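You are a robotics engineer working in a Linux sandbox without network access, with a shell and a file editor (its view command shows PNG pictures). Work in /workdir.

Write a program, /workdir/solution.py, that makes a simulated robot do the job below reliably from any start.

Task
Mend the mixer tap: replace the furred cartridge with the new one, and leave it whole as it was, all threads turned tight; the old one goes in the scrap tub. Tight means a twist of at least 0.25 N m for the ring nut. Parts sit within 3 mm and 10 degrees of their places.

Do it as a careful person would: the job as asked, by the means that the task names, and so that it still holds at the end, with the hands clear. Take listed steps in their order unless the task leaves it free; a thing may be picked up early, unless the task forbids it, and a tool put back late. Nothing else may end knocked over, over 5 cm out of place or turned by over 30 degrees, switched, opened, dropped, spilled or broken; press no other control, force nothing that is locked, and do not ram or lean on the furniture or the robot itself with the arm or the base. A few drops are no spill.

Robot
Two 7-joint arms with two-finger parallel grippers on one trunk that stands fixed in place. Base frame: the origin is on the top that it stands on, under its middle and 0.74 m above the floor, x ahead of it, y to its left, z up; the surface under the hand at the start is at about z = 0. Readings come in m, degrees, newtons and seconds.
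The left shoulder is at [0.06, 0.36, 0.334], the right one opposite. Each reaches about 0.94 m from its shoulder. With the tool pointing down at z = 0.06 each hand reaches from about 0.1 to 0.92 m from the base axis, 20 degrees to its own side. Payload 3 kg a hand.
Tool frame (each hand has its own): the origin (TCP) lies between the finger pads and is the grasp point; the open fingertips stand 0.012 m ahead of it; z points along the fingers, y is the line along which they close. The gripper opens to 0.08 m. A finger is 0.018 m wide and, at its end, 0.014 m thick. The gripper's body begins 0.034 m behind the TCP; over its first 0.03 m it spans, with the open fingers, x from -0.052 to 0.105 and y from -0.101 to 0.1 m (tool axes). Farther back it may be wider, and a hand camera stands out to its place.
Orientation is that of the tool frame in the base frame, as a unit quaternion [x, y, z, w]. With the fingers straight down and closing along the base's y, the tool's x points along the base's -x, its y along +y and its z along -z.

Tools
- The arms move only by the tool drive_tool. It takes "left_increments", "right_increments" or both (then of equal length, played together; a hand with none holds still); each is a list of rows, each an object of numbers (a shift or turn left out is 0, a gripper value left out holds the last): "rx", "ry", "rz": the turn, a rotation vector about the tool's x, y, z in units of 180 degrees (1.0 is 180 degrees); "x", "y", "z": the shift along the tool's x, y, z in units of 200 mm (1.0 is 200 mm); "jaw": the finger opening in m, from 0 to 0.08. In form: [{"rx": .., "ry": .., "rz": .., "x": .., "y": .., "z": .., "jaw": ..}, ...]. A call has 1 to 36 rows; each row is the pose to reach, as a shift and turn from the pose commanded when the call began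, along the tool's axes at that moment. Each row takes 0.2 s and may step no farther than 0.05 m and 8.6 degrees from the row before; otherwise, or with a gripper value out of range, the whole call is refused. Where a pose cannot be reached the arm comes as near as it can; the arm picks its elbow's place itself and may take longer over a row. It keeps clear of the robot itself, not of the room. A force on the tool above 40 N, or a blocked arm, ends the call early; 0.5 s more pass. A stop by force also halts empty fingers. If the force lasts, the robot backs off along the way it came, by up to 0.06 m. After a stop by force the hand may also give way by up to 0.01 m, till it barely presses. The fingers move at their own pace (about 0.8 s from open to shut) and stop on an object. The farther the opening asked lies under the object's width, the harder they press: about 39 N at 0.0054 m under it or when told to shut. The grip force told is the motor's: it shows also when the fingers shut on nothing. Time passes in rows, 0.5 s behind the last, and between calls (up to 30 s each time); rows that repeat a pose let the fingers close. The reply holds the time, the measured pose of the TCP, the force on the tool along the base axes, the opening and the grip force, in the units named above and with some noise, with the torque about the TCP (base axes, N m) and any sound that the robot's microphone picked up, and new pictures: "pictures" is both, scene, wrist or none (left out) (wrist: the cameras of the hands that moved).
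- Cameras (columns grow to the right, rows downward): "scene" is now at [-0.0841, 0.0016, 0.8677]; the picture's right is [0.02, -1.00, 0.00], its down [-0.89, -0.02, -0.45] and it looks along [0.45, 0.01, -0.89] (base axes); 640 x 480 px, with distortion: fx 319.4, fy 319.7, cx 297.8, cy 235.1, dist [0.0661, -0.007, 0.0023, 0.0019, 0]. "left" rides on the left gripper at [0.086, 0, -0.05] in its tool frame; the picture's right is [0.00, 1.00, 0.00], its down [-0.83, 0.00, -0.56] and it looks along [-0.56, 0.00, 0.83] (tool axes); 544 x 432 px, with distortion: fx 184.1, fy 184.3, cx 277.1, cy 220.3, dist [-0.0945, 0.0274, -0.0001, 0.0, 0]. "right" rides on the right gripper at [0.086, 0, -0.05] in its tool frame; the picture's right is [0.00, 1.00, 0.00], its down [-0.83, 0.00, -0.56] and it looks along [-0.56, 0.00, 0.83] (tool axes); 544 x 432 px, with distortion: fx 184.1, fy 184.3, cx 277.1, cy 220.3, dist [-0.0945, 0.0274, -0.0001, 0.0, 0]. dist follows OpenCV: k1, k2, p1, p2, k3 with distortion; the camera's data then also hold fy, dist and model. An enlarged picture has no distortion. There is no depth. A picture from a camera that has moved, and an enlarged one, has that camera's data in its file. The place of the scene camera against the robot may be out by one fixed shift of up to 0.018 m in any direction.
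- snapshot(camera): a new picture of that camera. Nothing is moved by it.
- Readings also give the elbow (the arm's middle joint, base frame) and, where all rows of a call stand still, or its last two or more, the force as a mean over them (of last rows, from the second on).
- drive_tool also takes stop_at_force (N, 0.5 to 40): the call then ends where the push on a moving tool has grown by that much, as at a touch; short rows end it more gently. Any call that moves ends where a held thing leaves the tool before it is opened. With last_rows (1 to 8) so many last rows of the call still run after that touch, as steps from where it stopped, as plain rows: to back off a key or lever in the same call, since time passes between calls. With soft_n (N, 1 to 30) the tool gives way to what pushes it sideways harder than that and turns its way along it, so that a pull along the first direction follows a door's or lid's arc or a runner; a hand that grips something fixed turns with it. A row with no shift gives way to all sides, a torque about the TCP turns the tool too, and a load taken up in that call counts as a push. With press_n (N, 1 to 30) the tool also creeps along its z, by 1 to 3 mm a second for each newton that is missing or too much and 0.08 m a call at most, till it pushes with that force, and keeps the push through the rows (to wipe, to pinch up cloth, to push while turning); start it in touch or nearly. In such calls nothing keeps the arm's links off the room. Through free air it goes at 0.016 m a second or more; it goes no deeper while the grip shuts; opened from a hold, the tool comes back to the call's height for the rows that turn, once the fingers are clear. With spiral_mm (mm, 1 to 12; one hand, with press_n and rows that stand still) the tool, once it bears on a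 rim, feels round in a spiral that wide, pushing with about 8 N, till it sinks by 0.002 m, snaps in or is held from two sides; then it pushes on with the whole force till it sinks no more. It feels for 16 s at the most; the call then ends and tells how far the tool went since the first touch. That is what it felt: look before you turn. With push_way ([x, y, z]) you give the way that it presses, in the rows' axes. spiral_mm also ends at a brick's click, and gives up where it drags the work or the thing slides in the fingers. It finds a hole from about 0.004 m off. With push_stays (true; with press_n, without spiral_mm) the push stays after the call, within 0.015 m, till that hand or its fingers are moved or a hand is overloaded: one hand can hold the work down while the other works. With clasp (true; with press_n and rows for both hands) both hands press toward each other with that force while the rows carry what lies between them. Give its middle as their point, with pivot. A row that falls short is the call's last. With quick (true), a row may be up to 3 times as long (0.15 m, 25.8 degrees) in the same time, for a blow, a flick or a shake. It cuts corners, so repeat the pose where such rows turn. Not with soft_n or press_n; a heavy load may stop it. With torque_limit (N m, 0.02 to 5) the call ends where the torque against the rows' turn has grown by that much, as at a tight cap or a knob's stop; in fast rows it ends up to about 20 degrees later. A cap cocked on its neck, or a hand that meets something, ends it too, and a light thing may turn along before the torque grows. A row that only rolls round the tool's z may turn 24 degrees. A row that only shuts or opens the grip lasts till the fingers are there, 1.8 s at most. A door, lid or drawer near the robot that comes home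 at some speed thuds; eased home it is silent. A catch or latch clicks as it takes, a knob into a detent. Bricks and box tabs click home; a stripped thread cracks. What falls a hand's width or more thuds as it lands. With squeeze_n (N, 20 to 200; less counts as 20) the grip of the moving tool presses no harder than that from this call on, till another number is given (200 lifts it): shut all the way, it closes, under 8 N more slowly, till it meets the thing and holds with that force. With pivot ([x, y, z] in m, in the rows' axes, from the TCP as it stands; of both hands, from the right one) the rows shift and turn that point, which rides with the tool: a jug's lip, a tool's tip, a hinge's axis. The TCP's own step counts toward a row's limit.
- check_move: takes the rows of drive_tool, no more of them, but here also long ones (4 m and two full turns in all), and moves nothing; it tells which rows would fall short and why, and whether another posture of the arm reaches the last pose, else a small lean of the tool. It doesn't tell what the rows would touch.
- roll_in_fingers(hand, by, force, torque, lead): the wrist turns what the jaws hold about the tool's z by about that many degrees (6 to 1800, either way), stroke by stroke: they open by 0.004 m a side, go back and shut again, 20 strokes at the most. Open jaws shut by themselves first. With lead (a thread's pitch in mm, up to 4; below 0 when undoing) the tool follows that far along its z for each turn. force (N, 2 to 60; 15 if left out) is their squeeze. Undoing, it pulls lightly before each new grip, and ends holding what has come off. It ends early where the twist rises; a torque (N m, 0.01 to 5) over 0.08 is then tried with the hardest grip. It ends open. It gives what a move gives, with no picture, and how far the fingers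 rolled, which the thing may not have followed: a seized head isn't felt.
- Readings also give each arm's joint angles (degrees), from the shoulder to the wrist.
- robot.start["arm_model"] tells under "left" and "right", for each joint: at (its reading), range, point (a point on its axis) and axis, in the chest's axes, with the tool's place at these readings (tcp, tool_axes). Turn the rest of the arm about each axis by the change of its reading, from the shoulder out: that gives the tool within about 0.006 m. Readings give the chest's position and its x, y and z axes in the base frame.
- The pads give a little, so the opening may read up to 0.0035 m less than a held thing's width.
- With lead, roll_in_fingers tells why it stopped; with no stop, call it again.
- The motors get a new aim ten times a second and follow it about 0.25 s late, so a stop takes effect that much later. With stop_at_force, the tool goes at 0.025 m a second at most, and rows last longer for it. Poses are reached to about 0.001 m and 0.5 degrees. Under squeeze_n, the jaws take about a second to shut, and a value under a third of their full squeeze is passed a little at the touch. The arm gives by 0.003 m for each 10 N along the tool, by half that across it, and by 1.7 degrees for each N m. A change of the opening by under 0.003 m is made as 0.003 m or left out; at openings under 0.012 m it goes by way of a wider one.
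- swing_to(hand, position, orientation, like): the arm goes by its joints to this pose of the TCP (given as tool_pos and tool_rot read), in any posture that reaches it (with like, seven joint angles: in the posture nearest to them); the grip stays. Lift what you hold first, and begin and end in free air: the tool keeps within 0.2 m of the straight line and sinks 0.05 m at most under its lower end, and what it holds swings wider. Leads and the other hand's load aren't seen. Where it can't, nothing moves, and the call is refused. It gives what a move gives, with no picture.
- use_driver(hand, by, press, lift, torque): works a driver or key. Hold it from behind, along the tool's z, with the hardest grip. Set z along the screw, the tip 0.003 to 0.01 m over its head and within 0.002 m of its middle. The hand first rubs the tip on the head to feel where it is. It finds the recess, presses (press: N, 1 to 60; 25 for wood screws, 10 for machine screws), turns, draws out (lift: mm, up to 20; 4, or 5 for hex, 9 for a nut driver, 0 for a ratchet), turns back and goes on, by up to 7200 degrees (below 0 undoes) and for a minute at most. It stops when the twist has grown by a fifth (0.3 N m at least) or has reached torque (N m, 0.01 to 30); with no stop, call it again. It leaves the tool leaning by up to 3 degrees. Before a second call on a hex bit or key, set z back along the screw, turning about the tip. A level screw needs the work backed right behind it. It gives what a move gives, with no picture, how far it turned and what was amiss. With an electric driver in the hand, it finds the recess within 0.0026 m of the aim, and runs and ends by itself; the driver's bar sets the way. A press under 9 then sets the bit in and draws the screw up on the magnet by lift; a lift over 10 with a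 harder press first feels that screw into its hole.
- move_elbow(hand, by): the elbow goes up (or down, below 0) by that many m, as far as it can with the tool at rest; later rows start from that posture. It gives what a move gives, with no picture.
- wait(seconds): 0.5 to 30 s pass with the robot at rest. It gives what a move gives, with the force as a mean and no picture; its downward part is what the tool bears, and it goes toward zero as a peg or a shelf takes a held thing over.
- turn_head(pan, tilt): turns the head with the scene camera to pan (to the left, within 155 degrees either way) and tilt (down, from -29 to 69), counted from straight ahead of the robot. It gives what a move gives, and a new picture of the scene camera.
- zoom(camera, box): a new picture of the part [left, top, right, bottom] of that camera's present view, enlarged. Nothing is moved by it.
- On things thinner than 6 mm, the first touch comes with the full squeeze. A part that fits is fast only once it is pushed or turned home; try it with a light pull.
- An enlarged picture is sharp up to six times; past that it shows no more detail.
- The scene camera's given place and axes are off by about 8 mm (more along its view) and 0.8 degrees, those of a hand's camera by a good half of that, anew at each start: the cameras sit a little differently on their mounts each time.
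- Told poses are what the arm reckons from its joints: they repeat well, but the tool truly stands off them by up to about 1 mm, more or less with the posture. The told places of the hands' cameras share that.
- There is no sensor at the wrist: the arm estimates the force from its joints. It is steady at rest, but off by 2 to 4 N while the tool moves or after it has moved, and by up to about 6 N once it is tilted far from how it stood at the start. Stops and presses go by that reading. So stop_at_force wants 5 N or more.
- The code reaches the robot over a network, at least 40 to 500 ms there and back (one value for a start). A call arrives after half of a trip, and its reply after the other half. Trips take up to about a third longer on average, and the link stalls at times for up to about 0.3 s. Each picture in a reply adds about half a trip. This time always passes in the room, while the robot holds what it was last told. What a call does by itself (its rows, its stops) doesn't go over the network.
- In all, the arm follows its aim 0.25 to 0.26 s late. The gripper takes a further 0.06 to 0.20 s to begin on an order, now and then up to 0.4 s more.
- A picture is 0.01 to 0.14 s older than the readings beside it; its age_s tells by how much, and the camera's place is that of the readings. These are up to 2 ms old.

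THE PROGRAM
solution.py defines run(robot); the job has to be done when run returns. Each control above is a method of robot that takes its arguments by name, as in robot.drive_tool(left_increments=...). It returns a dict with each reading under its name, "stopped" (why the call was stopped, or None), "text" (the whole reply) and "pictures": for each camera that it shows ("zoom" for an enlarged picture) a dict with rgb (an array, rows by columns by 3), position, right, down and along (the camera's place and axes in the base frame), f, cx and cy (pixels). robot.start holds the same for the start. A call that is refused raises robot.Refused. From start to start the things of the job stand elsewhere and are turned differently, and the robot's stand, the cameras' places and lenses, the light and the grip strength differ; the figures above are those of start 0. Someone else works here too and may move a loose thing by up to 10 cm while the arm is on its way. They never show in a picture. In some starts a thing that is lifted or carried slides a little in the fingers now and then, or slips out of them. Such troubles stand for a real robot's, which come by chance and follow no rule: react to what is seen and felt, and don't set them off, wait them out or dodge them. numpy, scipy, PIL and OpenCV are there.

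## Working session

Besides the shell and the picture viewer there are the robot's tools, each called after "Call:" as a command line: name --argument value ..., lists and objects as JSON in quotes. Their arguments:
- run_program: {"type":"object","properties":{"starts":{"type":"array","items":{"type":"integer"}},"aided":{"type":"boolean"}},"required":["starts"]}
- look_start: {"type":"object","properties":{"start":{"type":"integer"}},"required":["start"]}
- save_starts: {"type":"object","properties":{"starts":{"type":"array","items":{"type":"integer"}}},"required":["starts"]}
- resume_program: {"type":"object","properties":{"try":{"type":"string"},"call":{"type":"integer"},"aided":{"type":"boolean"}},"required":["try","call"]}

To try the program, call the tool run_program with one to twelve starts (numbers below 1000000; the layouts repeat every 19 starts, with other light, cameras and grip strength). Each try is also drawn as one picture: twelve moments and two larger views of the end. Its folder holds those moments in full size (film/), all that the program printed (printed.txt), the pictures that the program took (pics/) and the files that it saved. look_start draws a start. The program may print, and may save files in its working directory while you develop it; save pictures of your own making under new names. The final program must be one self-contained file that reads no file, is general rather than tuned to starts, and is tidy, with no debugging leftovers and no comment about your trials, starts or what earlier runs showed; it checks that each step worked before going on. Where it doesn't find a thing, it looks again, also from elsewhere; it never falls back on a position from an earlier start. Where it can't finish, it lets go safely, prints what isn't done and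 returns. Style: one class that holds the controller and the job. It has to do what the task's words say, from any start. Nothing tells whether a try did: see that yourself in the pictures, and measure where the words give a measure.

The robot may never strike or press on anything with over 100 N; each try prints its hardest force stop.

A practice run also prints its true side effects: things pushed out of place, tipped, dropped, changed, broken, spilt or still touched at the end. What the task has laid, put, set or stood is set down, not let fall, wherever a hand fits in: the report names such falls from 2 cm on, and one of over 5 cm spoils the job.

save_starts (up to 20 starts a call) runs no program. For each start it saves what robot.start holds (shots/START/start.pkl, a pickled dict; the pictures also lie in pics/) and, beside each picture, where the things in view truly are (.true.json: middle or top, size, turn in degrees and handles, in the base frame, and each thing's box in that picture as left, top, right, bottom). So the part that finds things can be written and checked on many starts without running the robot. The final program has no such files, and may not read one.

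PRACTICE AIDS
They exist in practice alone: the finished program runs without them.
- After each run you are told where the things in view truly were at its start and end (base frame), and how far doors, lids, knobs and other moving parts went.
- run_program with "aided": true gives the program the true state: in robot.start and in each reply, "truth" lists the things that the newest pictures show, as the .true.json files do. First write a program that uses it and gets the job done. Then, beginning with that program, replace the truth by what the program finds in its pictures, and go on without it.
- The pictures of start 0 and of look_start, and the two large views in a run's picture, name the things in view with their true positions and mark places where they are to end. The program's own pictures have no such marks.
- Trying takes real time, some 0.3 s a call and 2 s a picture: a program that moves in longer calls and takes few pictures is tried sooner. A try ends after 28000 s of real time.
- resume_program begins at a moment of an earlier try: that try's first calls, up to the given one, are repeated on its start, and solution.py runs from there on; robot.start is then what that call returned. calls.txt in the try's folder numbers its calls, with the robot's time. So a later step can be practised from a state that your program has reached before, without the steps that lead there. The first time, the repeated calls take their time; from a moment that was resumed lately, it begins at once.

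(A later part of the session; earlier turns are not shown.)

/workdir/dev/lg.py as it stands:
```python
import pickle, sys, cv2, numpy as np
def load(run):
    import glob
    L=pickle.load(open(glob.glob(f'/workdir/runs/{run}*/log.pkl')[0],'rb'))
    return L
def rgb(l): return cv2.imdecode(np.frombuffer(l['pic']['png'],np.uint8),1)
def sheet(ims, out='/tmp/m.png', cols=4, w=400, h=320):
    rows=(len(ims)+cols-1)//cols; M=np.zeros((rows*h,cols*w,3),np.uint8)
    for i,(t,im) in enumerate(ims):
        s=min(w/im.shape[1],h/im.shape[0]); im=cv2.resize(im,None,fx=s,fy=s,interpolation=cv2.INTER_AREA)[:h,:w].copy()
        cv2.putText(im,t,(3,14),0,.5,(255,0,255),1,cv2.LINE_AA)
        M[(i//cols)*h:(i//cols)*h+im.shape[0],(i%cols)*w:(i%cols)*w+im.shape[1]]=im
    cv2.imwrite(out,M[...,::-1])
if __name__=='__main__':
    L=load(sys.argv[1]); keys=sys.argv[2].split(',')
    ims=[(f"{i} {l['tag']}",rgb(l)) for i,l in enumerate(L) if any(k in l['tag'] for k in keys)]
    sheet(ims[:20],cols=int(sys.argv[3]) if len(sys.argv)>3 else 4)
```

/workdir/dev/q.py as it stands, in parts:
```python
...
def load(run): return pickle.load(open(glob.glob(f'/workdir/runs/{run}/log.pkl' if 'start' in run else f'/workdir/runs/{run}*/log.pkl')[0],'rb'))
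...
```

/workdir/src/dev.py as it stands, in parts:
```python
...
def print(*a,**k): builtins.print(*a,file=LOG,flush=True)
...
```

```bash
cd /workdir; sed -n 1250,1690p src/tap.py
```

```text
        del self.where[name]
        if name in self.on_tap:
            self.on_tap.remove(name)
        score, seen = self.see_grasp(0)
        if score > GOOD:
            self.grasp_seen = seen
        self.drive(raised(self.at, 0.012), step=0.003)
        self.rise()

    def rise(self):
        """Lifts the hand straight up till it and its load are over all that is near."""
        points = self.hand_points(self.at, self.now['right_gripper_width'], laden=True)
        beside, over = self.spacing(points)
        lift = max(np.where(beside < 0.005, 0.015 - over, 0).max(), 0.03 - points[:, 2].min())
        if lift > 0.001:
            self.drive(raised(self.at, min(lift, 0.12)), step=0.01)

    def release(self):
        """Opens the fingers as far as there is room and lifts them clear."""
        name, self.held = self.held, None
        place = self.tool() @ self.grasp
        roomy = self.gap(self.at, self.opening(name), self.on_tap + ['tap'] * (name in self.on_tap)) > 0.003
        self.jaws(self.opening(name) if roomy else PARTS[name]['width'] + 0.008, 1)
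        self.where[name] = place
        self.drive(self.hover(name, place, self.at), step=0.012, rest=1)

    def table_spots(self, lean, standing):
        """The spots (cost, x, y, yaw) of bare table that take the held part, those near the tap and roomy first."""
        name, tap = self.held, self.where['tap']
        clear = ndimage.distance_transform_edt(self.bare) * CELL + 0.008
        inland, reach = self.table_top(), range_from(SHOULDER)
        usable = (inland > 0.05) & (clear > 0.03) & (self.support(CELLS) == 0)
        usable &= (reach > (0.31 if standing else 0.36)) & (reach < 0.72)
        usable &= (range_from((0, 0)) > 0.2) & (range_from(LEFT_SHOULDER) > 0.29)
        costs = range_from(tap[:2, 3]) + 10 * (0.09 - inland).clip(0)
        points, costs = (cells[::3, ::3][usable[::3, ::3]] for cells in (CELLS, costs))
        trips = tap[:3, 3] + np.linspace(0.2, 1, 9)[:, None, None] * (points - tap[:3, 3])
        costs += 0.1 * (self.spacing(trips, ['tap', *self.on_tap])[0].min((0, 1)) < 0.045)
        spots, wanted = [], 0.05 if standing and PARTS[name] is not CARTRIDGE else 0.14
        for turn in (0, 30, -30, 60, -60, 90, 120, 150, 180):
            yaw = turn + (yaw_of(tap) - yaw_of(tool_frame([0, 0, 0, 0, lean]) @ self.grasp) if standing else 0)
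            edge = points[:, None] + apply(tool_frame([0, 0, 0, yaw, lean]) @ self.grasp, outline(name))
            cells = np.moveaxis((edge - CELLS[0, 0])[..., :2] / CELL, -1, 0)
            room = np.minimum(self.spacing(edge)[0].min(0), ndimage.map_coordinates(clear, cells, order=1)).min(1)
            totals = costs + 10 * (wanted - room).clip(0) + abs(turn) / 1500
            spots += [(total, *point[:2], yaw) for total, point in zip(totals[room > 0.015], points[room > 0.015])]
        return sorted(spots)

    def free_spots(self):
        """Poses for setting the held part down on the table: first those with ample room for the arm, then tighter ones."""
        name = self.held
        lean, height, lacking, _ = landings(name, self.grasp)[0]
        spots, offered = self.table_spots(lean, not lacking and abs(lean) < 35), self.shunned * 2
        margins = [(self.opening(name), [], 0.007), (0.08, ['tub'] + COVERS, 0.025), (0.08, ['tub', 'tap', *PARTS], 0.06)]
        for share in (1, 0.5):
            for _, x, y, yaw in spots:
                if (np.linalg.norm(np.array(offered) - (x, y), axis=1) < 0.04).sum() < 2:
                    pose = pose_of(tool_frame([x, y, height, yaw, lean]))
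                    upright = np.r_[x, y, PARTS[name]['grip'], pose[3], 0]
                    if all(at_ease(hand) and self.gap(hand, jaw, skip) > share * least
                           for hand in (pose, upright) for jaw, skip, least in margins):
                        offered.append((x, y))
                        yield pose

    def tub_poses(self, name, grasp, choices=None):
        """Poses for laying a part in the tub in any of its best few landings, with their best first."""
        tub, spots = self.where['tub'], sorted(grid(span(0.02, 0.02), span(0.02, 0.02)), key=np.linalg.norm)
        for lean, height, _, cost in landings(name, grasp)[:choices:2]:
            for (x, y), turn in product(spots, (0, 30, -30, 60, -60, 90, 120, 150)) if cost < 1e4 else ():
                hand = tool_frame([0, 0, height + 0.004, bearing(tub[:3, 3]) + turn, lean])
                hand[:2, 3] = (apply(tub, (x, y, 0)) - centre_of(name, hand @ grasp))[:2]
                pose = pose_of(hand)
                inside = abs(within(tub, apply(hand @ grasp, outline(name)))[:, :2]).max() < 0.048
                if inside and at_ease(pose) and self.gap(pose, self.opening(name), [name]) > 0.008:
                    yield pose

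    def tub_pose(self, name, grasp):
        return next(self.tub_poses(name, grasp, 1), None)

    def set_down(self, poses):
        """Carries the held part to the best pose in reach, lowers it till it bears and lets go; tells whether it could."""
        name = self.held
        for tolerance, leeway in ((0.001, 0.004), (0.001, 0.004), (0.002, 0.004), (0.004, 0.05)):
            self.look_round()
            pose, way = next(((pose, way) for pose, _ in zip(poses(), range(40))
                              if (way := self.route(raised(pose, 0.045), [pose, raised(pose, 0.11)]))), (None, None))
            if way is None:
                break
            self.follow(way)
            tub = self.where['tub'][:3, 3]
            slid = self.check_grasp()
            if name == 'old cartridge':
                self.watch()
            if (slid or 0) > tolerance or np.linalg.norm(self.where['tub'][:3, 3] - tub) > 0.012:
                continue
            self.shunned.append(pose[:2])
            self.drive(raised(pose, 0.006), step=0.005, stop_at_force=12)
            if self.descend(pose, leeway + (0.021 if slid is None else slid), 7, 0.001):
                self.release()
                return True
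            self.rise()
        return False

    def look_round(self):
        """Watches, and takes up the new cartridge's place again if it was moved, as it is tall enough to be hit."""
        picture = self.watch()
        if 'new cartridge' in self.lost:
            points = self.suspects(picture, 'new cartridge')[:2]
            for place in self.sift('new cartridge', [(point, 0.03) for point in points], FAIR)[:1]:
                self.where['new cartridge'] = place
                del self.lost['new cartridge']

    def park(self):
        """Sets the held part on the table and looks where it has come to rest."""
        name = self.held
        if not self.set_down(self.free_spots):
            raise RuntimeError(f'there is no place to set the {name} down')
        place = self.where[name]
        if tilt_of(place) < 3:
            self.where[name] = frame(self.under(name, place), yaw_of(place))
            self.look(name)
        else:
            self.lose(name)
            self.inspect(name, self.under(name, place))

    # ---- the ring nut

    def nut_pose(self, height, turn):
        """The pose for turning the nut, with the hand's yaw counted from its bearing."""
        axis = self.where['tap'][:3, 3]
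        return np.r_[axis[:2], height, bearing(axis) + turn, 0]

    def regrip(self, pose):
        self.jaws(0.062)
        self.drive(pose)
        self.raise_elbow()
        if abs(self.jaws(0, 1) - PARTS['nut']['width']) > 0.003:
            raise RuntimeError('the fingers did not close on the nut')

    def unscrew(self):
        """Turns the nut back, stroke by stroke, till a light pull lifts it."""
        height = self.at[2]
        for _ in range(16):
            self.regrip(self.nut_pose(height, -20))
            height = min(height + 0.0015 * 135 / 360, PARTS['nut']['seat'] + 0.021)
            self.drive(self.nut_pose(height, 115))
            if not self.drive(self.nut_pose(height + 0.006, 115), step=0.002, stop_at_force=8):
                return
            self.drive(self.nut_pose(height, 115))
        raise RuntimeError('the nut does not come off')

    def screw(self):
        """Turns the nut on till it has borne well over the twist that counts as tight in two strokes running."""
        lowest = PARTS['nut']['seat'] + PARTS['nut']['grip'] - 0.0005
        height, was_tight = lowest + 0.0045, False
        for _ in range(22):
            self.regrip(self.nut_pose(height, 115))
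            height = max(height - 0.0015 * 135 / 360, lowest)
            tight = self.drive(self.nut_pose(height - 0.001, -20), turn=6, torque_limit=0.3) and self.tighten() > 0.33
            if tight and was_tight:
                return
            was_tight = tight
        raise RuntimeError('the nut does not turn tight')

    def tighten(self):
        """Turns on in small steps; returns the twist that the nut bore, which goes as the fingers open."""
        twists = []
        while len(twists) < 16 and max(twists, default=0) < 0.65:
            self.drive(self.at - [0, 0, 0, 2, 0], rest=2)
            twists.append(self.now['right_moment'][2])
        self.jaws(0.062, 2)
        return np.mean(sorted(twists)[-2:]) - self.now['right_moment'][2]

    # ---- fitting

    def seat_pose(self, name, grasp):
        """The pose that puts a part, so held, on its seat; None if the grasp does not serve for that."""
        x, _, z = grasp[:3, 3]
        if tilt_of(grasp) < 175 or abs(x) > 0.005 or not -0.004 < z - PARTS[name]['grip'] < 0.005:
            return None
        for yaw in sorted(range(-180, 180, PARTS[name]['period'] or 30), key=abs) if PARTS[name]['period'] < 360 else [0]:
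            pose = pose_of(self.seat(name) @ frame(yaw=yaw) @ np.linalg.inv(grasp))
            if at_ease(pose) and self.gap(pose, self.opening(name), ['tap', name, *self.on_tap]) > 0.02:
                return pose
        return None

    def press(self, height):
        """Pushes straight down, firmly enough to send a push fit home at that height of the tool, and eases off."""
        if not self.drive(raised(self.at, height - self.at[2] - 0.021), step=0.001, stop_at_force=30):
            self.drive(raised(self.at, self.tool()[2, 3] - self.at[2]), step=0.005)

    def push_home(self, name):
        """Presses on a part's top with the fingertips, which stand astride its hole."""
        place, top = self.where[name], PARTS[name]['height'] + 0.012
        pose = np.r_[place[:2, 3], place[2, 3] + top, self.at[3], 0]
        self.drive(raised(pose, 0.03), rest=1, jaw={'dome': 0.034, 'ring': 0.014}.get(name, 0.002))
        self.settle()
        self.drive(raised(pose, 0.002), step=0.005, stop_at_force=12)
        self.press(PARTS[name]['seat'] + top)
        self.drive(raised(pose, 0.03), step=0.01)

    def insert(self):
        """Brings the held part over the tap, lowers it onto its seat and presses it home; tells whether it could."""
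        name = self.held
        top = max([0.135] + [PARTS[below]['seat'] + PARTS[below]['height'] for below in self.on_tap])
        over = top - PARTS[name]['seat']
        self.look_round()
        for _ in range(3):
            pose = self.seat_pose(name, self.grasp)
            way = pose is not None and self.route(raised(pose, over + 0.012), [pose])
            if not way:
                return False
            self.follow(way)
            slid = self.check_grasp()
            if not slid:
                break
        if slid != 0:
            return False
        self.drive(raised(pose, over + 0.004), step=0.005)
        self.settle()
        self.snapped = False
        if not self.lower_onto(pose):
            self.drive(self.at, rest=8, press_n=12, spiral_mm=3)
            self.drive(raised(self.at, 0.006), rest=1)
            self.resync()
            if not self.lower_onto(np.r_[self.at[:2], pose[2:]]):
                raise RuntimeError(f'the {name} does not go onto its seat')
        self.on_tap.append(name)
        return True

    def lower_onto(self, pose):
        """Lowers the held part toward its seat and presses it on; tells whether it went far enough to be let go."""
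        name = self.held
        if not self.descend(pose, PARTS[name]['proud'], 10, 0.002):
            return False
        if name != 'nut' and (name != 'ring' or self.tool()[2, 3] > pose[2] + 0.001):
            self.press(pose[2])
        return name == 'nut' or self.tool()[2, 3] < pose[2] + 0.006

    def seated(self, name):
        """Whether the part just put on the tap sits as it should. One that is proud or has not snapped gets a push."""
        for pushed in (False, True):
            self.lose(name)
            if not self.find_on_tap(name):
                return False
            error, period = np.linalg.inv(self.seat(name)) @ self.where[name], PARTS[name]['period']
            turn = wrap(yaw_of(error), period) if period else 0
            if np.hypot(*error[:2, 3]) > 0.0025 or max(abs(turn), tilt_of(error)) > 9:
                return False
            home = abs(error[2, 3]) < 0.0013
            if pushed or name == 'nut' or home and (self.snapped or name not in ('dome', 'handle')):
                return home
            self.push_home(name)

    # ---- the steps; each tells whether it is done

    def survey(self):
        """Finds the leaflet, the tub and the tap with the scene camera, the arms out of its view."""
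        self.park_left()
        self.drive(np.r_[self.at[:2], max(self.at[2], 0.4), self.at[3:]], [0.5, -0.45, 0.42, 0, 0], jaw=0.08)
        regions = {'leaflet': ((0.6, 0, 0), 0.75), 'tub': ((0.33, 0, 0), 0.7), 'tap': ((0.35, 0, 0), 0.55)}
        for pan in (None, 15, -15, 0):
            reply = self.ask('snapshot', camera='scene') if pan is None else self.ask('turn_head', pan=pan, tilt=60)
            picture = as_picture(reply['pictures']['scene'])
            picture['table'] = table_colour(picture)
            for name, (centre, least) in regions.items():
                score, place = spot(picture, name, centre, (0.25, 0.42))
                if score > least:
                    self.where[name] = place
            if all(name in self.where for name in regions):
                self.where.update({name: self.seat(name) for name in self.on_tap})
                self.place_wall()
                return True
        raise RuntimeError('not in view: ' + ', '.join(name for name in regions if name not in self.where))

    def calibrate(self):
        """Measures the handle from several sides, which gives both the tap's place and the hand camera's mount."""
        marks = np.array([(-0.04, 0, 0.031), (-0.02, 0, 0.031), (0.02, 0, 0.031), (0, 0.02, 0.031), (0, -0.02, 0.031)])
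        views = []

        def unpack(values):
            return MOUNT @ nudge(values[:3], values[3:6]), frame([*values[6:8], PARTS['handle']['seat']], values[8])

        def misfit(values):
            mount, handle = unpack(values)
            errors = [(project(dict(picture, camera=picture['tool'] @ mount), apply(handle, marks)) - pixels).ravel()
                      / scale_at(picture, handle) for picture, pixels in views]
            return np.concatenate(errors + [values[:3] / 30, values[3:6] / 50]) * 1000

        if not any(self.look_down(outlook, 0.4, (20, 30, 0)) for outlook in OUTLOOKS[1::-1]):
            raise RuntimeError('the hand cannot get over the table')
        self.wide()
        for ahead, height, yaw in VIEWPOINTS:
            handle = self.seat('handle')
            goal = pose_of(tool_frame([*apply(handle @ frame(yaw=yaw), (ahead, 0, 0))[:2], height, yaw_of(handle) + yaw, 0]))
            way = self.gap(goal, 0.08, self.on_tap) > 0.02 and self.route(goal)
            if not way:
                continue
            self.follow(way)
            reach = 0.021 if views else 0.045
            picture = self.close(apply(handle, (-0.01, 0, 0.031)), reach + 0.025)
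            places = [handle @ frame(yaw=turn) for turn in span(0 if views else 15, 5)]
            shifts = grid(span(reach, 0.003), span(reach, 0.003), span(0.012, 0.012))
            score, seen = search([picture], 'handle', places, shifts, UPRIGHT)
            if score < GOOD:
                continue
            views.append((picture, project(picture, apply(seen, marks))))
            guess = np.r_[np.zeros(6), seen[:2, 3], yaw_of(seen)]
            fit = least_squares(misfit, guess, loss='soft_l1', f_scale=0.3, x_scale='jac')
            self.mount, handle = unpack(fit.x)
            shift = frame(np.r_[handle[:2, 3] - self.where['tap'][:2, 3], 0])
            self.where.update(leaflet=shift @ self.where['leaflet'], tub=shift @ self.where['tub'])
            self.where['tap'] = frame([*handle[:2, 3], 0], yaw_of(handle))
            self.where.update({name: self.seat(name) for name in self.on_tap})
        return len(views) >= 5 and fit.fun.std() < 0.7

    def take_stock(self):
        """Maps the bare table and finds the new cartridge."""
        self.lost['new cartridge'] = self.where['tap'][:3, 3]
        for outlook in OUTLOOKS[3::-1]:
            if self.look_down(outlook, 0.4, (20, 30, 0)):
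                self.look_round()
        self.find_lost()
        return True

    def take_off(self, name):
        if not self.held and not self.stands(name):
            self.pick(name)
        if self.held:
            self.park()
        return self.stands(name)

    def stands(self, name):
        return name in self.where and tilt_of(self.where[name]) < 4 and abs(self.where[name][2, 3]) < 0.002

    def scrap(self, name):
        if self.held not in (None, name):
            self.park()
            return False
        if not self.held and not self.in_tub(name):
            self.pick(name, self.tub_pose)
        if self.held and self.set_down(lambda: self.tub_poses(name, self.grasp)):
            self.watch()
            if name in self.where:
                self.look(name)
        elif self.held:
            self.park()
        return self.in_tub(name)

    def in_tub(self, name):
        if name not in self.where:
            return False
        return abs(within(self.where['tub'], apply(self.where[name], outline(name)))[:, :2]).max() < 0.062

    def put_on(self, name):
        if not self.held:
            self.pick(name, self.seat_pose)
            if self.insert():
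                if name == 'nut':
                    self.held, self.where[name] = None, self.seat(name) @ frame((0, 0, 0.0045))
                    self.screw()
                    self.rise()
                else:
                    self.release()
                return self.seated(name)
        self.park()
        return False

    def withdraw(self):
        self.drive(raised(self.at, 0.06), jaw=0.08)
        return True

    # ---- the whole

    def recover(self):
        """Gets the hand into free air after a step has failed."""
        self.resync()
        if not self.held:
            self.jaws(min(0.08, self.now['right_gripper_width'] + 0.014), 1)
        way, self.way_back = self.way_back, []
        self.drive(*way)
        self.rise()

    def persist(self, step, *arguments):
        """Repeats a step till it is done, from whatever state the last attempt has left."""
        failures, trouble = 0, RuntimeError('it did not come right')
        for _ in range(24):
            try:
                if failures:
                    self.recover()
                self.unwind()
                self.find_lost()
                if step(*arguments):
                    return
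            except RuntimeError as error:
                print(f'Trying again: {error}.')
                failures, trouble = failures + 1, error
                if failures == 12:
                    break
        raise trouble

    def let_go(self):
        """Sets down what the hand holds, on a free spot or else right where it is, and lifts the hand clear."""
        try:
            self.recover()
            if self.held:
                self.set_down(self.free_spots)
        except RuntimeError:
            self.resync()
        try:
            if self.held:
                self.descend(np.r_[self.at[:2], 0.012, self.at[3:]], 0.002, 7, 0.003)
                self.release()
            self.withdraw()
        except RuntimeError as error:
            print(f'The hand may not be clear: {error}.')

    def mend(self):
        steps = [('survey the table', self.survey), ('measure the tap', self.calibrate),
                 ('find the new cartridge', self.take_stock)]
        steps += [(f'take off the {name}', self.take_off, name) for name in reversed(COVERS)]
        steps += [('scrap the old cartridge', self.scrap, 'old cartridge')]
        steps += [(f'fit the {name}', self.put_on, name) for name in ['new cartridge'] + COVERS]
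        steps += [('leave the old cartridge in the tub', self.scrap, 'old cartridge')]
        steps += [('draw the hand clear', self.withdraw)]
        for index, (label, *step) in enumerate(steps):
            try:
                self.persist(*step)
            except RuntimeError as error:
                self.let_go()
                print(f'Could not {label}: {error}. Not done: {", ".join(later[0] for later in steps[index:])}.')
                return
        print('The tap is whole again with the new cartridge in it, and the old one is in the tub.')


def run(robot):
    TapMender(robot).mend()
```

```bash
cd /workdir; ls runs | tail -8; cat dev/sh.sh; cat dev/mk2.py; cat src/dev.py; dev/sh.sh 052_start244 . 90 | cut -c1-220
```

```text
050_start241
050_start242
050_start243
050_start244
050_start245
050_start246
051_start237
052_start244
#!/bin/bash
# sh.sh run [pattern-from]  : log with check_move lines squeezed
python3 - "$@" <<'PY'
import sys,re,glob
t=open(glob.glob('/workdir/runs/%s/log.txt'%sys.argv[1])[0]).read().split('\n')
go=len(sys.argv)<3; n=0; last=''; out=[]
for l in t:
    if not go and re.search(sys.argv[2],l): go=True
    if not go or l.startswith('....'): continue
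    if 'check_move' in l:
        n+=1; last=re.sub(r'right hand would fall short: |another posture.*','',l); continue
    if n: out.append('   [%d x] %s'%(n,last[:150])); n=0
    out.append(l[:190])
print('\n'.join(out[:int(sys.argv[3]) if len(sys.argv)>3 else 400]))
PY
"""mk2.py RUN_startS CALL [overlay]: solution.py that resumes in mid step, with the hand empty or holding"""
import sys,pickle,base64,zlib,subprocess,numpy as np
run,call=sys.argv[1],int(sys.argv[2])
S=pickle.load(open('runs/%s/states.pkl'%run,'rb')); i=max(i for i,s in enumerate(S) if s['call']<=call)
subprocess.run(['python','dev/mk.py',run,str(i)],stdout=subprocess.DEVNULL)
l=[l for l in pickle.load(open('runs/%s/log.pkl'%run,'rb')) if l['call']<=call][-1]
x={k:l[k] for k in ('where','lost','on_tap','held','grasp')}; x['grasp_seen']=l['grasp']; x['bare']=np.unpackbits(l['bare'])[:153*225].reshape(153,225).astype(bool); x['shunned']=[l['where']['tap'][:2,3]]
src='\nSAVED.update(pickle.loads(zlib.decompress(base64.b64decode(%r))))\nSAVED_CALL=%d\nSAVED.pop("at"); SAVED.pop("aim")\n'%(base64.b64encode(zlib.compress(pickle.dumps(x))).decode(),l['call'])
src+='if SAVED["held"]: SAVED["held_width"]=PARTS[SAVED["held"]]["width"]\n'
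src+='''
def run(robot):
    a=restored(robot); t=time.time()
    try: a.persist(getattr(a,SAVED_STEP[0]),*SAVED_STEP[1:]); print('DONE')
    except Exception: print(traceback.format_exc())
    finally: finish(a,t)
'''
for o in sys.argv[3:]: src+=open(o).read()
open('solution.py','a').write(src); print('resume',run,'at call',l['call'],S[i]['step'],l['held'],list(l['lost']))

import pickle, time, traceback, builtins
LOG=open('log.txt','w'); JOINTS=open('joints.txt','w')
def print(*a,**k): builtins.print(*a,file=LOG,flush=True)
np.set_printoptions(precision=4, suppress=True, linewidth=200)
NAMES = {'new cartridge':'new cartridge','furred cartridge':'old cartridge','ring nut':'nut','dome cover':'dome','hot stop ring':'ring','stem adapter':'adapter','mixer handle':'handle','scrap tub':'tub','leaflet':'leaflet'}
OFF = {'handle':(-.0365,0,.018),'new cartridge':(-.0013,0,.0395),'old cartridge':(-.0013,0,.0395)}
LAST=[None]; CAP=2000
def _wrapfit(f):
    def g(*a,**k):
        r=f(*a,**k); LAST[0]=r[0]; return r
    return g
best_of=_wrapfit(best_of); refine=_wrapfit(refine); by_mark=_wrapfit(by_mark); IDS=[]; propped=_wrapfit(propped)
_tumbled=tumbled
def tumbled(*a):
    r=_tumbled(*a); print('  TUMBLED',a[1],a[2],'q %.2f'%r[0],r[1][:3,3],'tilt %.0f'%tilt_of(r[1])); return r
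_identify=identify
def identify(*a):
    r=_identify(*a); IDS.append(r[0]); return r
class Dev(TapMender):
    def __init__(self, robot):
        self.truth={}; self.log=[]; self.t=0; self.calls=0; self.seen=[]; self.tag=[]; self.ms=[]
        super().__init__(robot); self.note(robot.start)
    def say(self,*a): print('%6.1f #%d'%(self.t,self.calls),*a,flush=True)
    def note(self, r):
        self.t=r.get('time_s',self.t)
        if r.get('truth'):
            self.seen=[NAMES[t['name']] for t in r['truth']]
            for t in r['truth']: self.truth[NAMES[t['name']]]=t
        elif r.get('pictures'): self.seen=[]
    def ask(self, control, **kw):
        self.calls+=1
        if self.t>CAP: raise Exception('time cap')
        r=super().ask(control, **kw); self.note(r); self.ms.append(self.now['right_moment'][2])
        if control in ('drive_tool','move_elbow','swing_to'): builtins.print(self.calls,control[:5],self.now['right_joint angles'],self.now['right_tool_pos'],round(yaw_of(self.tool())),'elbow',within(frame([*SHOULDER,0],bearing(self.now['right_tool_pos'])),self.now['right_elbow']).round(2),'/'.join(self.tag),file=JOINTS,flush=True)
        j=self.now['right_joint angles']; fl=abs(j[0])>100 or abs(j[2])>100
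        if fl!=self.flipped: self.flipped=fl; self.say('  POSTURE',fl,control,j,self.tag)
        for k in ('leaflet','tub'):
            t=self.truth.get(k)
            if t and r.get('truth') and 'centre' in t:
                c=(tuple(t['centre']),t['yaw'])
                if self.fixed.setdefault(k,c)!=c: self.say('  SHIFTED',k,self.fixed[k],c); self.fixed[k]=c
        extra=[x for x in r["text"].split("\n") if not x.startswith(("right joints allow","left joints allow",'left_','right_','chest','head pan','time_s','every row','hardest press','stops so far'))]
        if extra and control not in ('zoom','snapshot','move_elbow','wait'):
            s=' | '.join(e.replace("; the commanded pose now lies on the row's line, as far along as the tool got",'').replace('the force on the tool changed by as much as was asked','force').replace('(right hand)','')[:200] for e in extra)
            if 'unscrew' not in self.tag: self.say('     ',control,s,'z',self.now['right_tool_pos'][2],'F',self.now['right_wrist_force'],'w',self.now['right_gripper_width'])
        return r
    def keep(self,p):
        d={k:p[k] for k in ('camera','focal','middle','dist','table','tool','tap')}
        d.update(png=cv2.imencode('.png',p['rgb'])[1].tobytes(),tag='/'.join(self.tag),t=self.t,call=self.calls,truth={k:self.truth[k] for k in self.seen},where={k:v.copy() for k,v in self.where.items()},held=self.held,grasp=self.grasp,lost=dict(self.lost),on_tap=list(self.on_tap),bare=np.packbits(self.bare))
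        self.log.append(d); return p
    def wide(self): return self.keep(super().wide())
    def close(self,*a): return self.keep(super().close(*a))
    def err(self,name,P):
        s='q %.2f at %s yaw %.1f tilt %.1f'%(LAST[0] or 0,P[:3,3],yaw_of(P),tilt_of(P))
        if name in self.seen:
            t=self.truth[name]; c=apply(P,OFF.get(name,(0,0,PARTS[name]['height']/2)))
            s+=' | err %s yaw %.0f tilt %.0f'%(((c-t['centre'])*1000).round(1),wrap(yaw_of(P)-t['yaw']-90),t['tilt'])
        return s
    def look(self,name,*a):
        ok=super().look(name,*a); self.say('  look',name,self.err(name,self.where[name]) if ok else 'NOT SEEN q %.2f'%LAST[0]); return ok
    def inspect(self,name,point,*a,**k):
        IDS.clear(); r=super().inspect(name,point,*a,**k); self.say('  inspect',name,point,np.round(IDS,2),self.err(name,self.where[name]) if r else 'NOT SEEN q %.2f %s'%(LAST[0] or 0,self.truth.get(name))); return r
    def sift(self,name,regions,least):
        self.ids=[]; IDS.clear(); r=super().sift(name,regions,least); self.say('  sift',name,[p[:2].round(3).tolist() for p,_ in regions],np.round(IDS,2),'->',[(p[:3,3].round(3).tolist(),round(tilt_of(p))) for p in r]); return r
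    def lose(self,name):
        if 'seated' not in self.tag: self.say('  LOSE',name,self.tag)
        super().lose(name)
    def find_on_tap(self,name):
        r=super().find_on_tap(name); self.say('  on tap?',name,self.err(name,self.where[name]) if r else 'NOT SEEN q %.2f %s'%(LAST[0],self.truth.get(name))); return r
    def see_grasp(self,reach):
        q,G=super().see_grasp(reach); s='q %.2f seen-grasp %s pitch %.1f'%(q,((G-self.grasp)[:3,3]*1000).round(1),180-tilt_of(G))
        if self.held in self.seen: s+=' '+self.err(self.held,self.tool()@self.grasp).split('|')[1]
        self.say('  hold',self.held,s); return q,G
    def check_grasp(self):
        g=self.grasp; r=super().check_grasp()
        if r is None: self.say('  GRASP UNSEEN')
        if r: self.say('  SLID %.1f'%(r*1000),((self.grasp-g)[:3,3]*1000).round(1),np.degrees(Rotation.from_matrix(self.grasp[:3,:3]@g[:3,:3].T).as_rotvec()).round(1))
        return r
    def plan_grasp(self,name,o,s):
        self.say('  options',name,len(o),np.round(o[:3],3).tolist()); r=super().plan_grasp(name,o,s); self.say('  grasp',name,*((np.r_[r[0],r[1]],r[2][-1]) if r else ['NO PLAN'])); return r
    def drags(self,name):
        o=super().drags(name); self.say('  DRAG',name,len(o),centre_of(name,self.where[name]),[(round(float(c),3),p,s,float(j)) for c,p,s,j in o[:1]]); return o
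    def drag(self,name):
        r=super().drag(name); self.say('  dragged',r,self.at); return r
    def neighbours(self,name):
        r=super().neighbours(name); self.say('  neighbours',name,r); return r
    def in_the_way(self,name):
        r=super().in_the_way(name)
        if r: self.say('  IN THE WAY',r,'of',name)
        return r
    def descend(self,pose,*a):
        r=super().descend(pose,*a); self.say('  descend',r,'over %.1f'%((self.tool()[2,3]-pose[2])*1000),'side',((self.tool()[:2,3]-pose[:2])*1000).round(1),pose); self.goal=pose; return r
    def press(self,h):
        z=self.tool()[2,3]; super().press(h); self.say('  pressed by %.1f of %.1f'%((z-self.tool()[2,3])*1000,(z-h)*1000),self.now['right_wrist_force'])
    def unwind(self):
        j=self.now['right_joint angles']; super().unwind()
        if j!=self.now['right_joint angles']: self.say('  UNWOUND',j,self.now['right_joint angles'])
    def push_home(self,n): self.say('  PUSH HOME',n,self.snapped); super().push_home(n)
    def tighten(self):
        y=self.at[3]; g=self.now['right_grasp_force']; self.ms=[]; r=super().tighten(); self.say('  tighten by %.0f twist %.2f'%(y-self.at[3],r),self.ms,'grip',g); return r
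    def seated(self,name):
        r=super().seated(name); self.say('  SEATED' if r else '  NOT SEATED',name,((self.where[name]-self.seat(name))[:3,3]*1000).round(1) if name in self.where else ''); return r
    def calibrate(self):
        r=super().calibrate(); d=np.linalg.inv(MOUNT)@self.mount
        self.say('  tap',self.where['tap'][:3,3],'yaw %.2f'%yaw_of(self.where['tap']),'mount',(d[:3,3]*1000).round(1),np.degrees(Rotation.from_matrix(d[:3,:3]).as_rotvec()).round(2),'leaflet',self.where['leaflet'][:2,3],round(yaw_of(self.where['leaflet'])),'tub',self.where['tub'][:2,3],r); return r
    def persist(self,step,*a):
        self.say('STEP',step.__name__,*a); self.states.append(dict(call=self.calls,step=(step.__name__,*a),state=pickle.dumps({k:getattr(self,k) for k in STATE})))
        super().persist(step,*a)
    states=[]; flipped=False; fixed={}
STATE=('mount','table','bare','where','lost','on_tap','held','grasp','grasp_seen','at','aim','shunned','held_width','tried','way_back')
def _tagged(n):
    f=getattr(Dev,n)
    def g(self,*a,**k):
        self.tag.append(n)
        try: return f(self,*a,**k)
        finally: self.tag.pop()
    g.__name__=n; setattr(Dev,n,g)
for _n in ('look','inspect','sift','see_grasp','watch','find_on_tap','unscrew','screw','pick','park','insert','seated','calibrate','set_down'): _tagged(_n)
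def finish(a,t):
    pickle.dump(a.log,open('log.pkl','wb')); pickle.dump(a.states,open('states.pkl','wb')); print('real %.0f s cpu %.0f s'%(time.time()-t,time.process_time())); builtins.print(open('log.txt').read().split('\n')[-3][:200])
def run(robot):
    a=Dev(robot); t=time.time()
    try: a.mend()
    except Exception: print(traceback.format_exc())
    finally: finish(a,t)
 272.6 #184 STEP take_off adapter
 277.4 #192   sift adapter [[0.22, 0.075], [0.335, 0.165], [0.435, 0.21], [0.46, 0.01]] [0.58 0.37 0.48 0.28] -> [([0.244, 0.097, -0.0], 0), ([0.307, 0.183, 0.035], 0)]
 289.4 #198   inspect adapter [0.2437 0.0966 0.    ] [0.22] NOT SEEN q 0.22 {'name': 'stem adapter', 'centre': [0.221, 0.077, 0.008], 'size': [0.015, 0.015, 0.016], 'yaw': 34.0, 'tilt': 90, 
 294.0 #202   inspect adapter [0.3075 0.1826 0.    ] [0.58 0.58 0.59] q 0.74 at [0.3144 0.1918 0.0214] yaw -143.3 tilt 96.7 | err [ 87.  110.   12.5] yaw 93 tilt 90
 294.0 #202   LOSE adapter ['pick']
 303.1 #206   inspect adapter [0.308 0.187 0.   ] [0.55 0.55 0.55] q 0.72 at [0.3125 0.1942 0.0228] yaw 36.5 tilt 93.9 | err [ 84.8 112.8  14.2] yaw -87 tilt 90
 303.1 #206   neighbours adapter []
 303.1 #206   options adapter 0 []
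 303.1 #206   grasp adapter NO PLAN
 303.1 #206   DRAG adapter 0 [0.3058 0.1898 0.0222] []
 303.1 #206   dragged False [  0.2622   0.2568   0.0892 125.6088   0.    ]
 303.1 #206   options adapter 0 []
 303.1 #206   grasp adapter NO PLAN
 303.1 #206   neighbours adapter []
Trying again: the fingers cannot get at the adapter.
 315.7 #207   LOSE adapter ['pick']
 318.5 #211   inspect adapter [0.3058 0.1898 0.    ] [] q 0.69 at [0.3123 0.1943 0.0228] yaw 37.2 tilt 93.9 | err [ 84.7 112.8  14.2] yaw -87 tilt 90
 318.5 #211   neighbours adapter []
 318.5 #211   options adapter 0 []
 318.5 #211   grasp adapter NO PLAN
 318.5 #211   DRAG adapter 0 [0.3057 0.1898 0.0222] []
 318.5 #211   dragged False [  0.2596   0.2593   0.0892 125.9073   0.    ]
 318.5 #211   options adapter 0 []
 318.5 #211   grasp adapter NO PLAN
 318.5 #211   neighbours adapter []
Trying again: the fingers cannot get at the adapter.
 325.0 #212   LOSE adapter ['pick']
 327.8 #216   inspect adapter [0.3057 0.1898 0.    ] [] q 0.71 at [0.3122 0.1943 0.0228] yaw 37.3 tilt 93.9 | err [ 84.6 112.8  14.2] yaw -87 tilt 90
 327.8 #216   neighbours adapter []
 327.8 #216   options adapter 0 []
 327.8 #216   grasp adapter NO PLAN
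 327.8 #216   DRAG adapter 0 [0.3056 0.1898 0.0222] []
 327.8 #216   dragged False [  0.2595   0.2594   0.0892 125.9201   0.    ]
 327.8 #216   options adapter 0 []
 327.8 #216   grasp adapter NO PLAN
 327.8 #216   neighbours adapter []
Trying again: the fingers cannot get at the adapter.
 334.6 #217   LOSE adapter ['pick']
 337.4 #221   inspect adapter [0.3056 0.1898 0.    ] [] q 0.72 at [0.3122 0.1942 0.0228] yaw 37.0 tilt 93.9 | err [ 84.6 112.7  14.2] yaw -87 tilt 90
 337.4 #221   neighbours adapter []
 337.4 #221   options adapter 0 []
 337.4 #221   grasp adapter NO PLAN
 337.4 #221   DRAG adapter 0 [0.3056 0.1897 0.0222] []
 337.4 #221   dragged False [  0.2593   0.2593   0.0892 125.9302   0.    ]
 337.4 #221   options adapter 0 []
 337.4 #221   grasp adapter NO PLAN
 337.4 #221   neighbours adapter []
Trying again: the fingers cannot get at the adapter.
 344.7 #222   LOSE adapter ['pick']
 347.5 #226   inspect adapter [0.3056 0.1897 0.    ] [] q 0.67 at [0.3124 0.1942 0.0228] yaw 37.0 tilt 93.9 | err [ 84.8 112.8  14.2] yaw -87 tilt 90
 347.5 #226   neighbours adapter []
 347.5 #226   options adapter 0 []
 347.5 #226   grasp adapter NO PLAN
 347.5 #226   DRAG adapter 0 [0.3058 0.1898 0.0222] []
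 347.5 #226   dragged False [  0.2594   0.2592   0.0892 125.9217   0.    ]
 347.5 #226   options adapter 0 []
 347.5 #226   grasp adapter NO PLAN
 347.5 #226   neighbours adapter []
Trying again: the fingers cannot get at the adapter.
 354.2 #227   LOSE adapter ['pick']
 357.1 #231   inspect adapter [0.3058 0.1898 0.    ] [] q 0.69 at [0.3122 0.1943 0.0228] yaw 37.0 tilt 93.9 | err [ 84.6 112.8  14.2] yaw -87 tilt 90
 357.1 #231   neighbours adapter []
 357.1 #231   options adapter 0 []
 357.1 #231   grasp adapter NO PLAN
 357.1 #231   DRAG adapter 0 [0.3056 0.1898 0.0222] []
 357.1 #231   dragged False [  0.2595   0.2593   0.0892 125.9133   0.    ]
 357.1 #231   options adapter 0 []
 357.1 #231   grasp adapter NO PLAN
 357.1 #231   neighbours adapter []
Trying again: the fingers cannot get at the adapter.
 363.7 #232   LOSE adapter ['pick']
 366.4 #236   inspect adapter [0.3056 0.1898 0.    ] [] q 0.69 at [0.3123 0.1941 0.0228] yaw 36.8 tilt 93.9 | err [ 84.7 112.7  14.2] yaw -87 tilt 90
 366.4 #236   neighbours adapter []
 366.4 #236   options adapter 0 []
 366.4 #236   grasp adapter NO PLAN
 366.4 #236   DRAG adapter 0 [0.3057 0.1897 0.0222] []
 366.4 #236   dragged False [  0.2594   0.2593   0.0892 125.9257   0.    ]
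 366.4 #236   options adapter 0 []
 366.4 #236   grasp adapter NO PLAN
 366.4 #236   neighbours adapter []
Trying again: the fingers cannot get at the adapter.
 373.0 #237   LOSE adapter ['pick']
 375.8 #241   inspect adapter [0.3057 0.1897 0.    ] [] q 0.70 at [0.3125 0.1943 0.0228] yaw 37.1 tilt 93.9 | err [ 84.9 112.8  14.2] yaw -87 tilt 90
 375.8 #241   neighbours adapter []
 375.8 #241   options adapter 0 []
 375.8 #241   grasp adapter NO PLAN
 375.8 #241   DRAG adapter 0 [0.3059 0.1898 0.0222] []
 375.8 #241   dragged False [  0.2595   0.2592   0.0892 125.9145   0.    ]
 375.8 #241   options adapter 0 []
 375.8 #241   grasp adapter NO PLAN
```

```bash
cd /workdir; python - <<'E'
import pickle,numpy as np
np.set_printoptions(precision=3,suppress=True)
L=pickle.load(open('runs/052_start244/log.pkl','rb'))
for l in L[:9]:
    print(l['call'],l['tag'],list(l['lost']),{k:v[:3,3].round(3).tolist() for k,v in l['where'].items() if k in('tap','new cartridge','handle','adapter')},{k:(v['centre'],v['tilt']) for k,v in l['truth'].items() if k in ('new cartridge','adapter')})
E
python dev/q.py 052_start244 186 203 adapter
```

```text
184  ['adapter'] {'tap': [0.355, 0.1, 0.0], 'handle': [0.206, 0.01, 0.0], 'new cartridge': [0.266, 0.16, 0.017]} {'new cartridge': ([0.299, 0.183, 0.016], 90), 'adapter': ([0.221, 0.077, 0.008], 90)}
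188 watch ['adapter'] {'tap': [0.355, 0.1, 0.0], 'handle': [0.206, 0.01, 0.0], 'new cartridge': [0.266, 0.16, 0.017]} {'new cartridge': ([0.299, 0.183, 0.016], 90), 'adapter': ([0.221, 0.077, 0.008], 90)}
189 sift ['adapter'] {'tap': [0.355, 0.1, 0.0], 'handle': [0.206, 0.01, 0.0], 'new cartridge': [0.266, 0.16, 0.017]} {'new cartridge': ([0.299, 0.183, 0.016], 90), 'adapter': ([0.221, 0.077, 0.008], 90)}
190 sift ['adapter'] {'tap': [0.355, 0.1, 0.0], 'handle': [0.206, 0.01, 0.0], 'new cartridge': [0.266, 0.16, 0.017]} {'new cartridge': ([0.299, 0.183, 0.016], 90), 'adapter': ([0.221, 0.077, 0.008], 90)}
191 sift ['adapter'] {'tap': [0.355, 0.1, 0.0], 'handle': [0.206, 0.01, 0.0], 'new cartridge': [0.266, 0.16, 0.017]} {'new cartridge': ([0.299, 0.183, 0.016], 90), 'adapter': ([0.221, 0.077, 0.008], 90)}
192 sift ['adapter'] {'tap': [0.355, 0.1, 0.0], 'handle': [0.206, 0.01, 0.0], 'new cartridge': [0.266, 0.16, 0.017]} {'new cartridge': ([0.299, 0.183, 0.016], 90), 'adapter': ([0.221, 0.077, 0.008], 90)}
198 inspect ['adapter'] {'tap': [0.355, 0.1, 0.0], 'handle': [0.206, 0.01, 0.0], 'new cartridge': [0.266, 0.16, 0.017]} {'new cartridge': ([0.299, 0.183, 0.016], 90), 'adapter': ([0.221, 0.077, 0.008], 90)}
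202 inspect ['adapter'] {'tap': [0.355, 0.1, 0.0], 'handle': [0.206, 0.01, 0.0], 'new cartridge': [0.266, 0.16, 0.017]} {'new cartridge': ([0.299, 0.183, 0.016], 90), 'adapter': ([0.221, 0.077, 0.008], 90)}
206 pick/inspect ['adapter'] {'tap': [0.355, 0.1, 0.0], 'handle': [0.206, 0.01, 0.0], 'new cartridge': [0.266, 0.16, 0.017]} {'new cartridge': ([0.299, 0.183, 0.016], 90), 'adapter': ([0.221, 0.077, 0.008], 90)}
7 pictures
```

View /tmp/m.png

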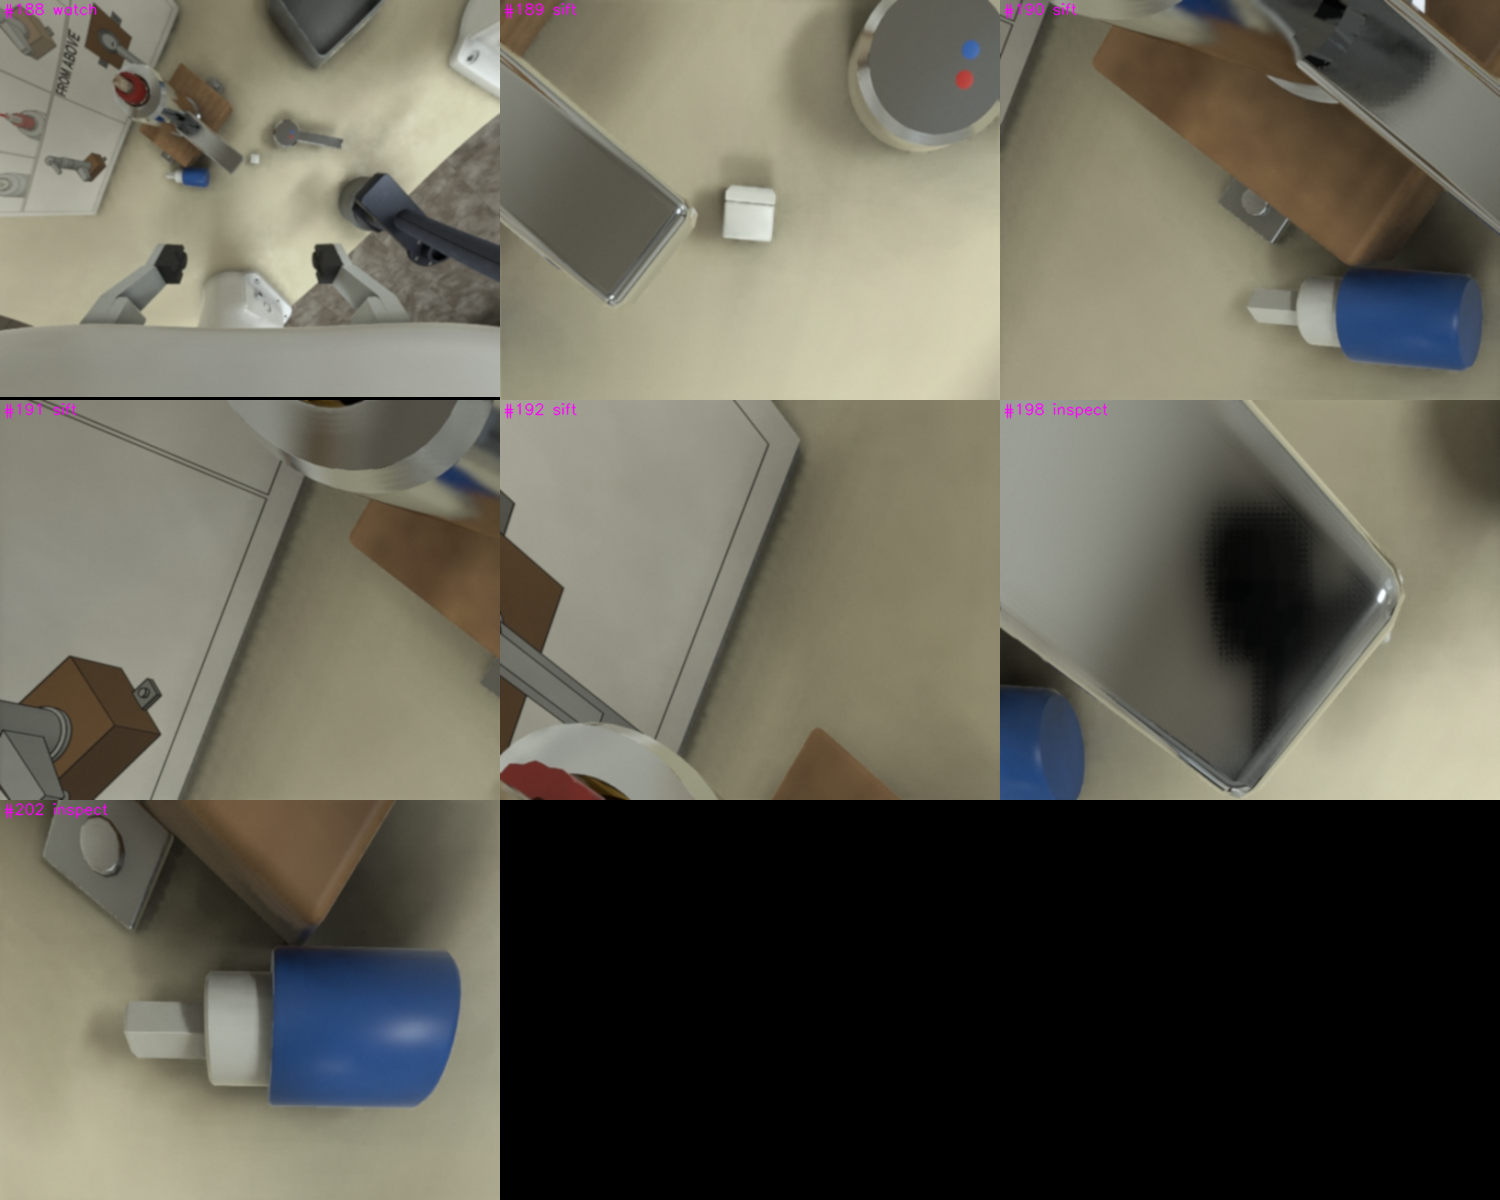

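```bash
cd /workdir; cat dev/q.py | head -40; cat dev/f5.py | head -60
```

```text
import sys,pickle,glob
sys.path.insert(0,'/workdir/dev')
exec(open('/workdir/src/tap.py').read())
from lg import sheet
np.set_printoptions(precision=4, suppress=True, linewidth=200)
OFF = {'handle':(-.0365,0,.018),'new cartridge':(-.0013,0,.0395),'old cartridge':(-.0013,0,.0395)}
def load(run): return pickle.load(open(glob.glob(f'/workdir/runs/{run}/log.pkl' if 'start' in run else f'/workdir/runs/{run}*/log.pkl')[0],'rb'))
def pic(l): return dict({k:l[k] for k in ('camera','focal','middle','dist','table','tool')},tap=l['where']['tap'],rgb=cv2.imdecode(np.frombuffer(l['png'],np.uint8),1))
def true(l,name):
    t=l['truth'][name]
    return frame(t['centre'], t['yaw']+90)@frame(-np.array(OFF.get(name,(0,0,PARTS[name]['height']/2))))
def draw(p,name,place,col=(0,255,0),im=None):
    im=p['rgb'].copy() if im is None else im
    for u in contours(p,name,place)[1]: cv2.circle(im,tuple(int(x) for x in (u*16).round()),16,col,-1,cv2.LINE_AA,4)
    return im
if __name__=='__main__':
    L=load(sys.argv[1]); a,b=int(sys.argv[2]),int(sys.argv[3]); ims=[]
    for l in L:
        if a<=l['call']<=b:
            p=pic(l); im=p['rgb'].copy()
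            if len(sys.argv)>4:
                for n,P in l['where'].items():
                    if n in PARTS and n in sys.argv[4]: draw(p,n,P,im=im)
                if l['held'] and l['grasp'] is not None: draw(p,l['held'],l['tool']@l['grasp'],(255,255,0),im)
            ims.append(('#%d %s'%(l['call'],l['tag']),im))
    n=len(ims); print(n,'pictures'); 
    if n<=4: sheet(ims,cols=2,w=640,h=510)
    elif n<=9: sheet(ims,cols=3,w=500,h=400)
    else: sheet(ims[:20])
import sys,time; sys.path.insert(0,'/workdir/dev')
from f1 import *
out={}
for i,s in enumerate(S):
    name=s['name']; c=np.array(s['truth']['centre']); point=np.r_[c[:2],support(s['close'][0],c)]
    pictures=views(s)
    if name=='handle': point=np.r_[centre_of(name,identify(pictures[:1],name,point,.045)[1])[:2],point[2]]
    t0=time.time(); f=propped(pictures,name,point); t0=time.time()-t0
    ok=abs(tilt_of(f[1])-s['truth']['tilt'])<8 and np.linalg.norm(cen(name,f[1])-c)<.004
    print(i,name,len(pictures),s['truth']['tilt'],'q %.2f tilt %.0f'%(f[0],tilt_of(f[1])),'%.1fs'%t0,'' if ok and f[0]>GOOD else 'BAD',flush=True)
    if ok: out[i]=f[1]
pickle.dump(out,open('/tmp/fits2.pkl','wb'))
```

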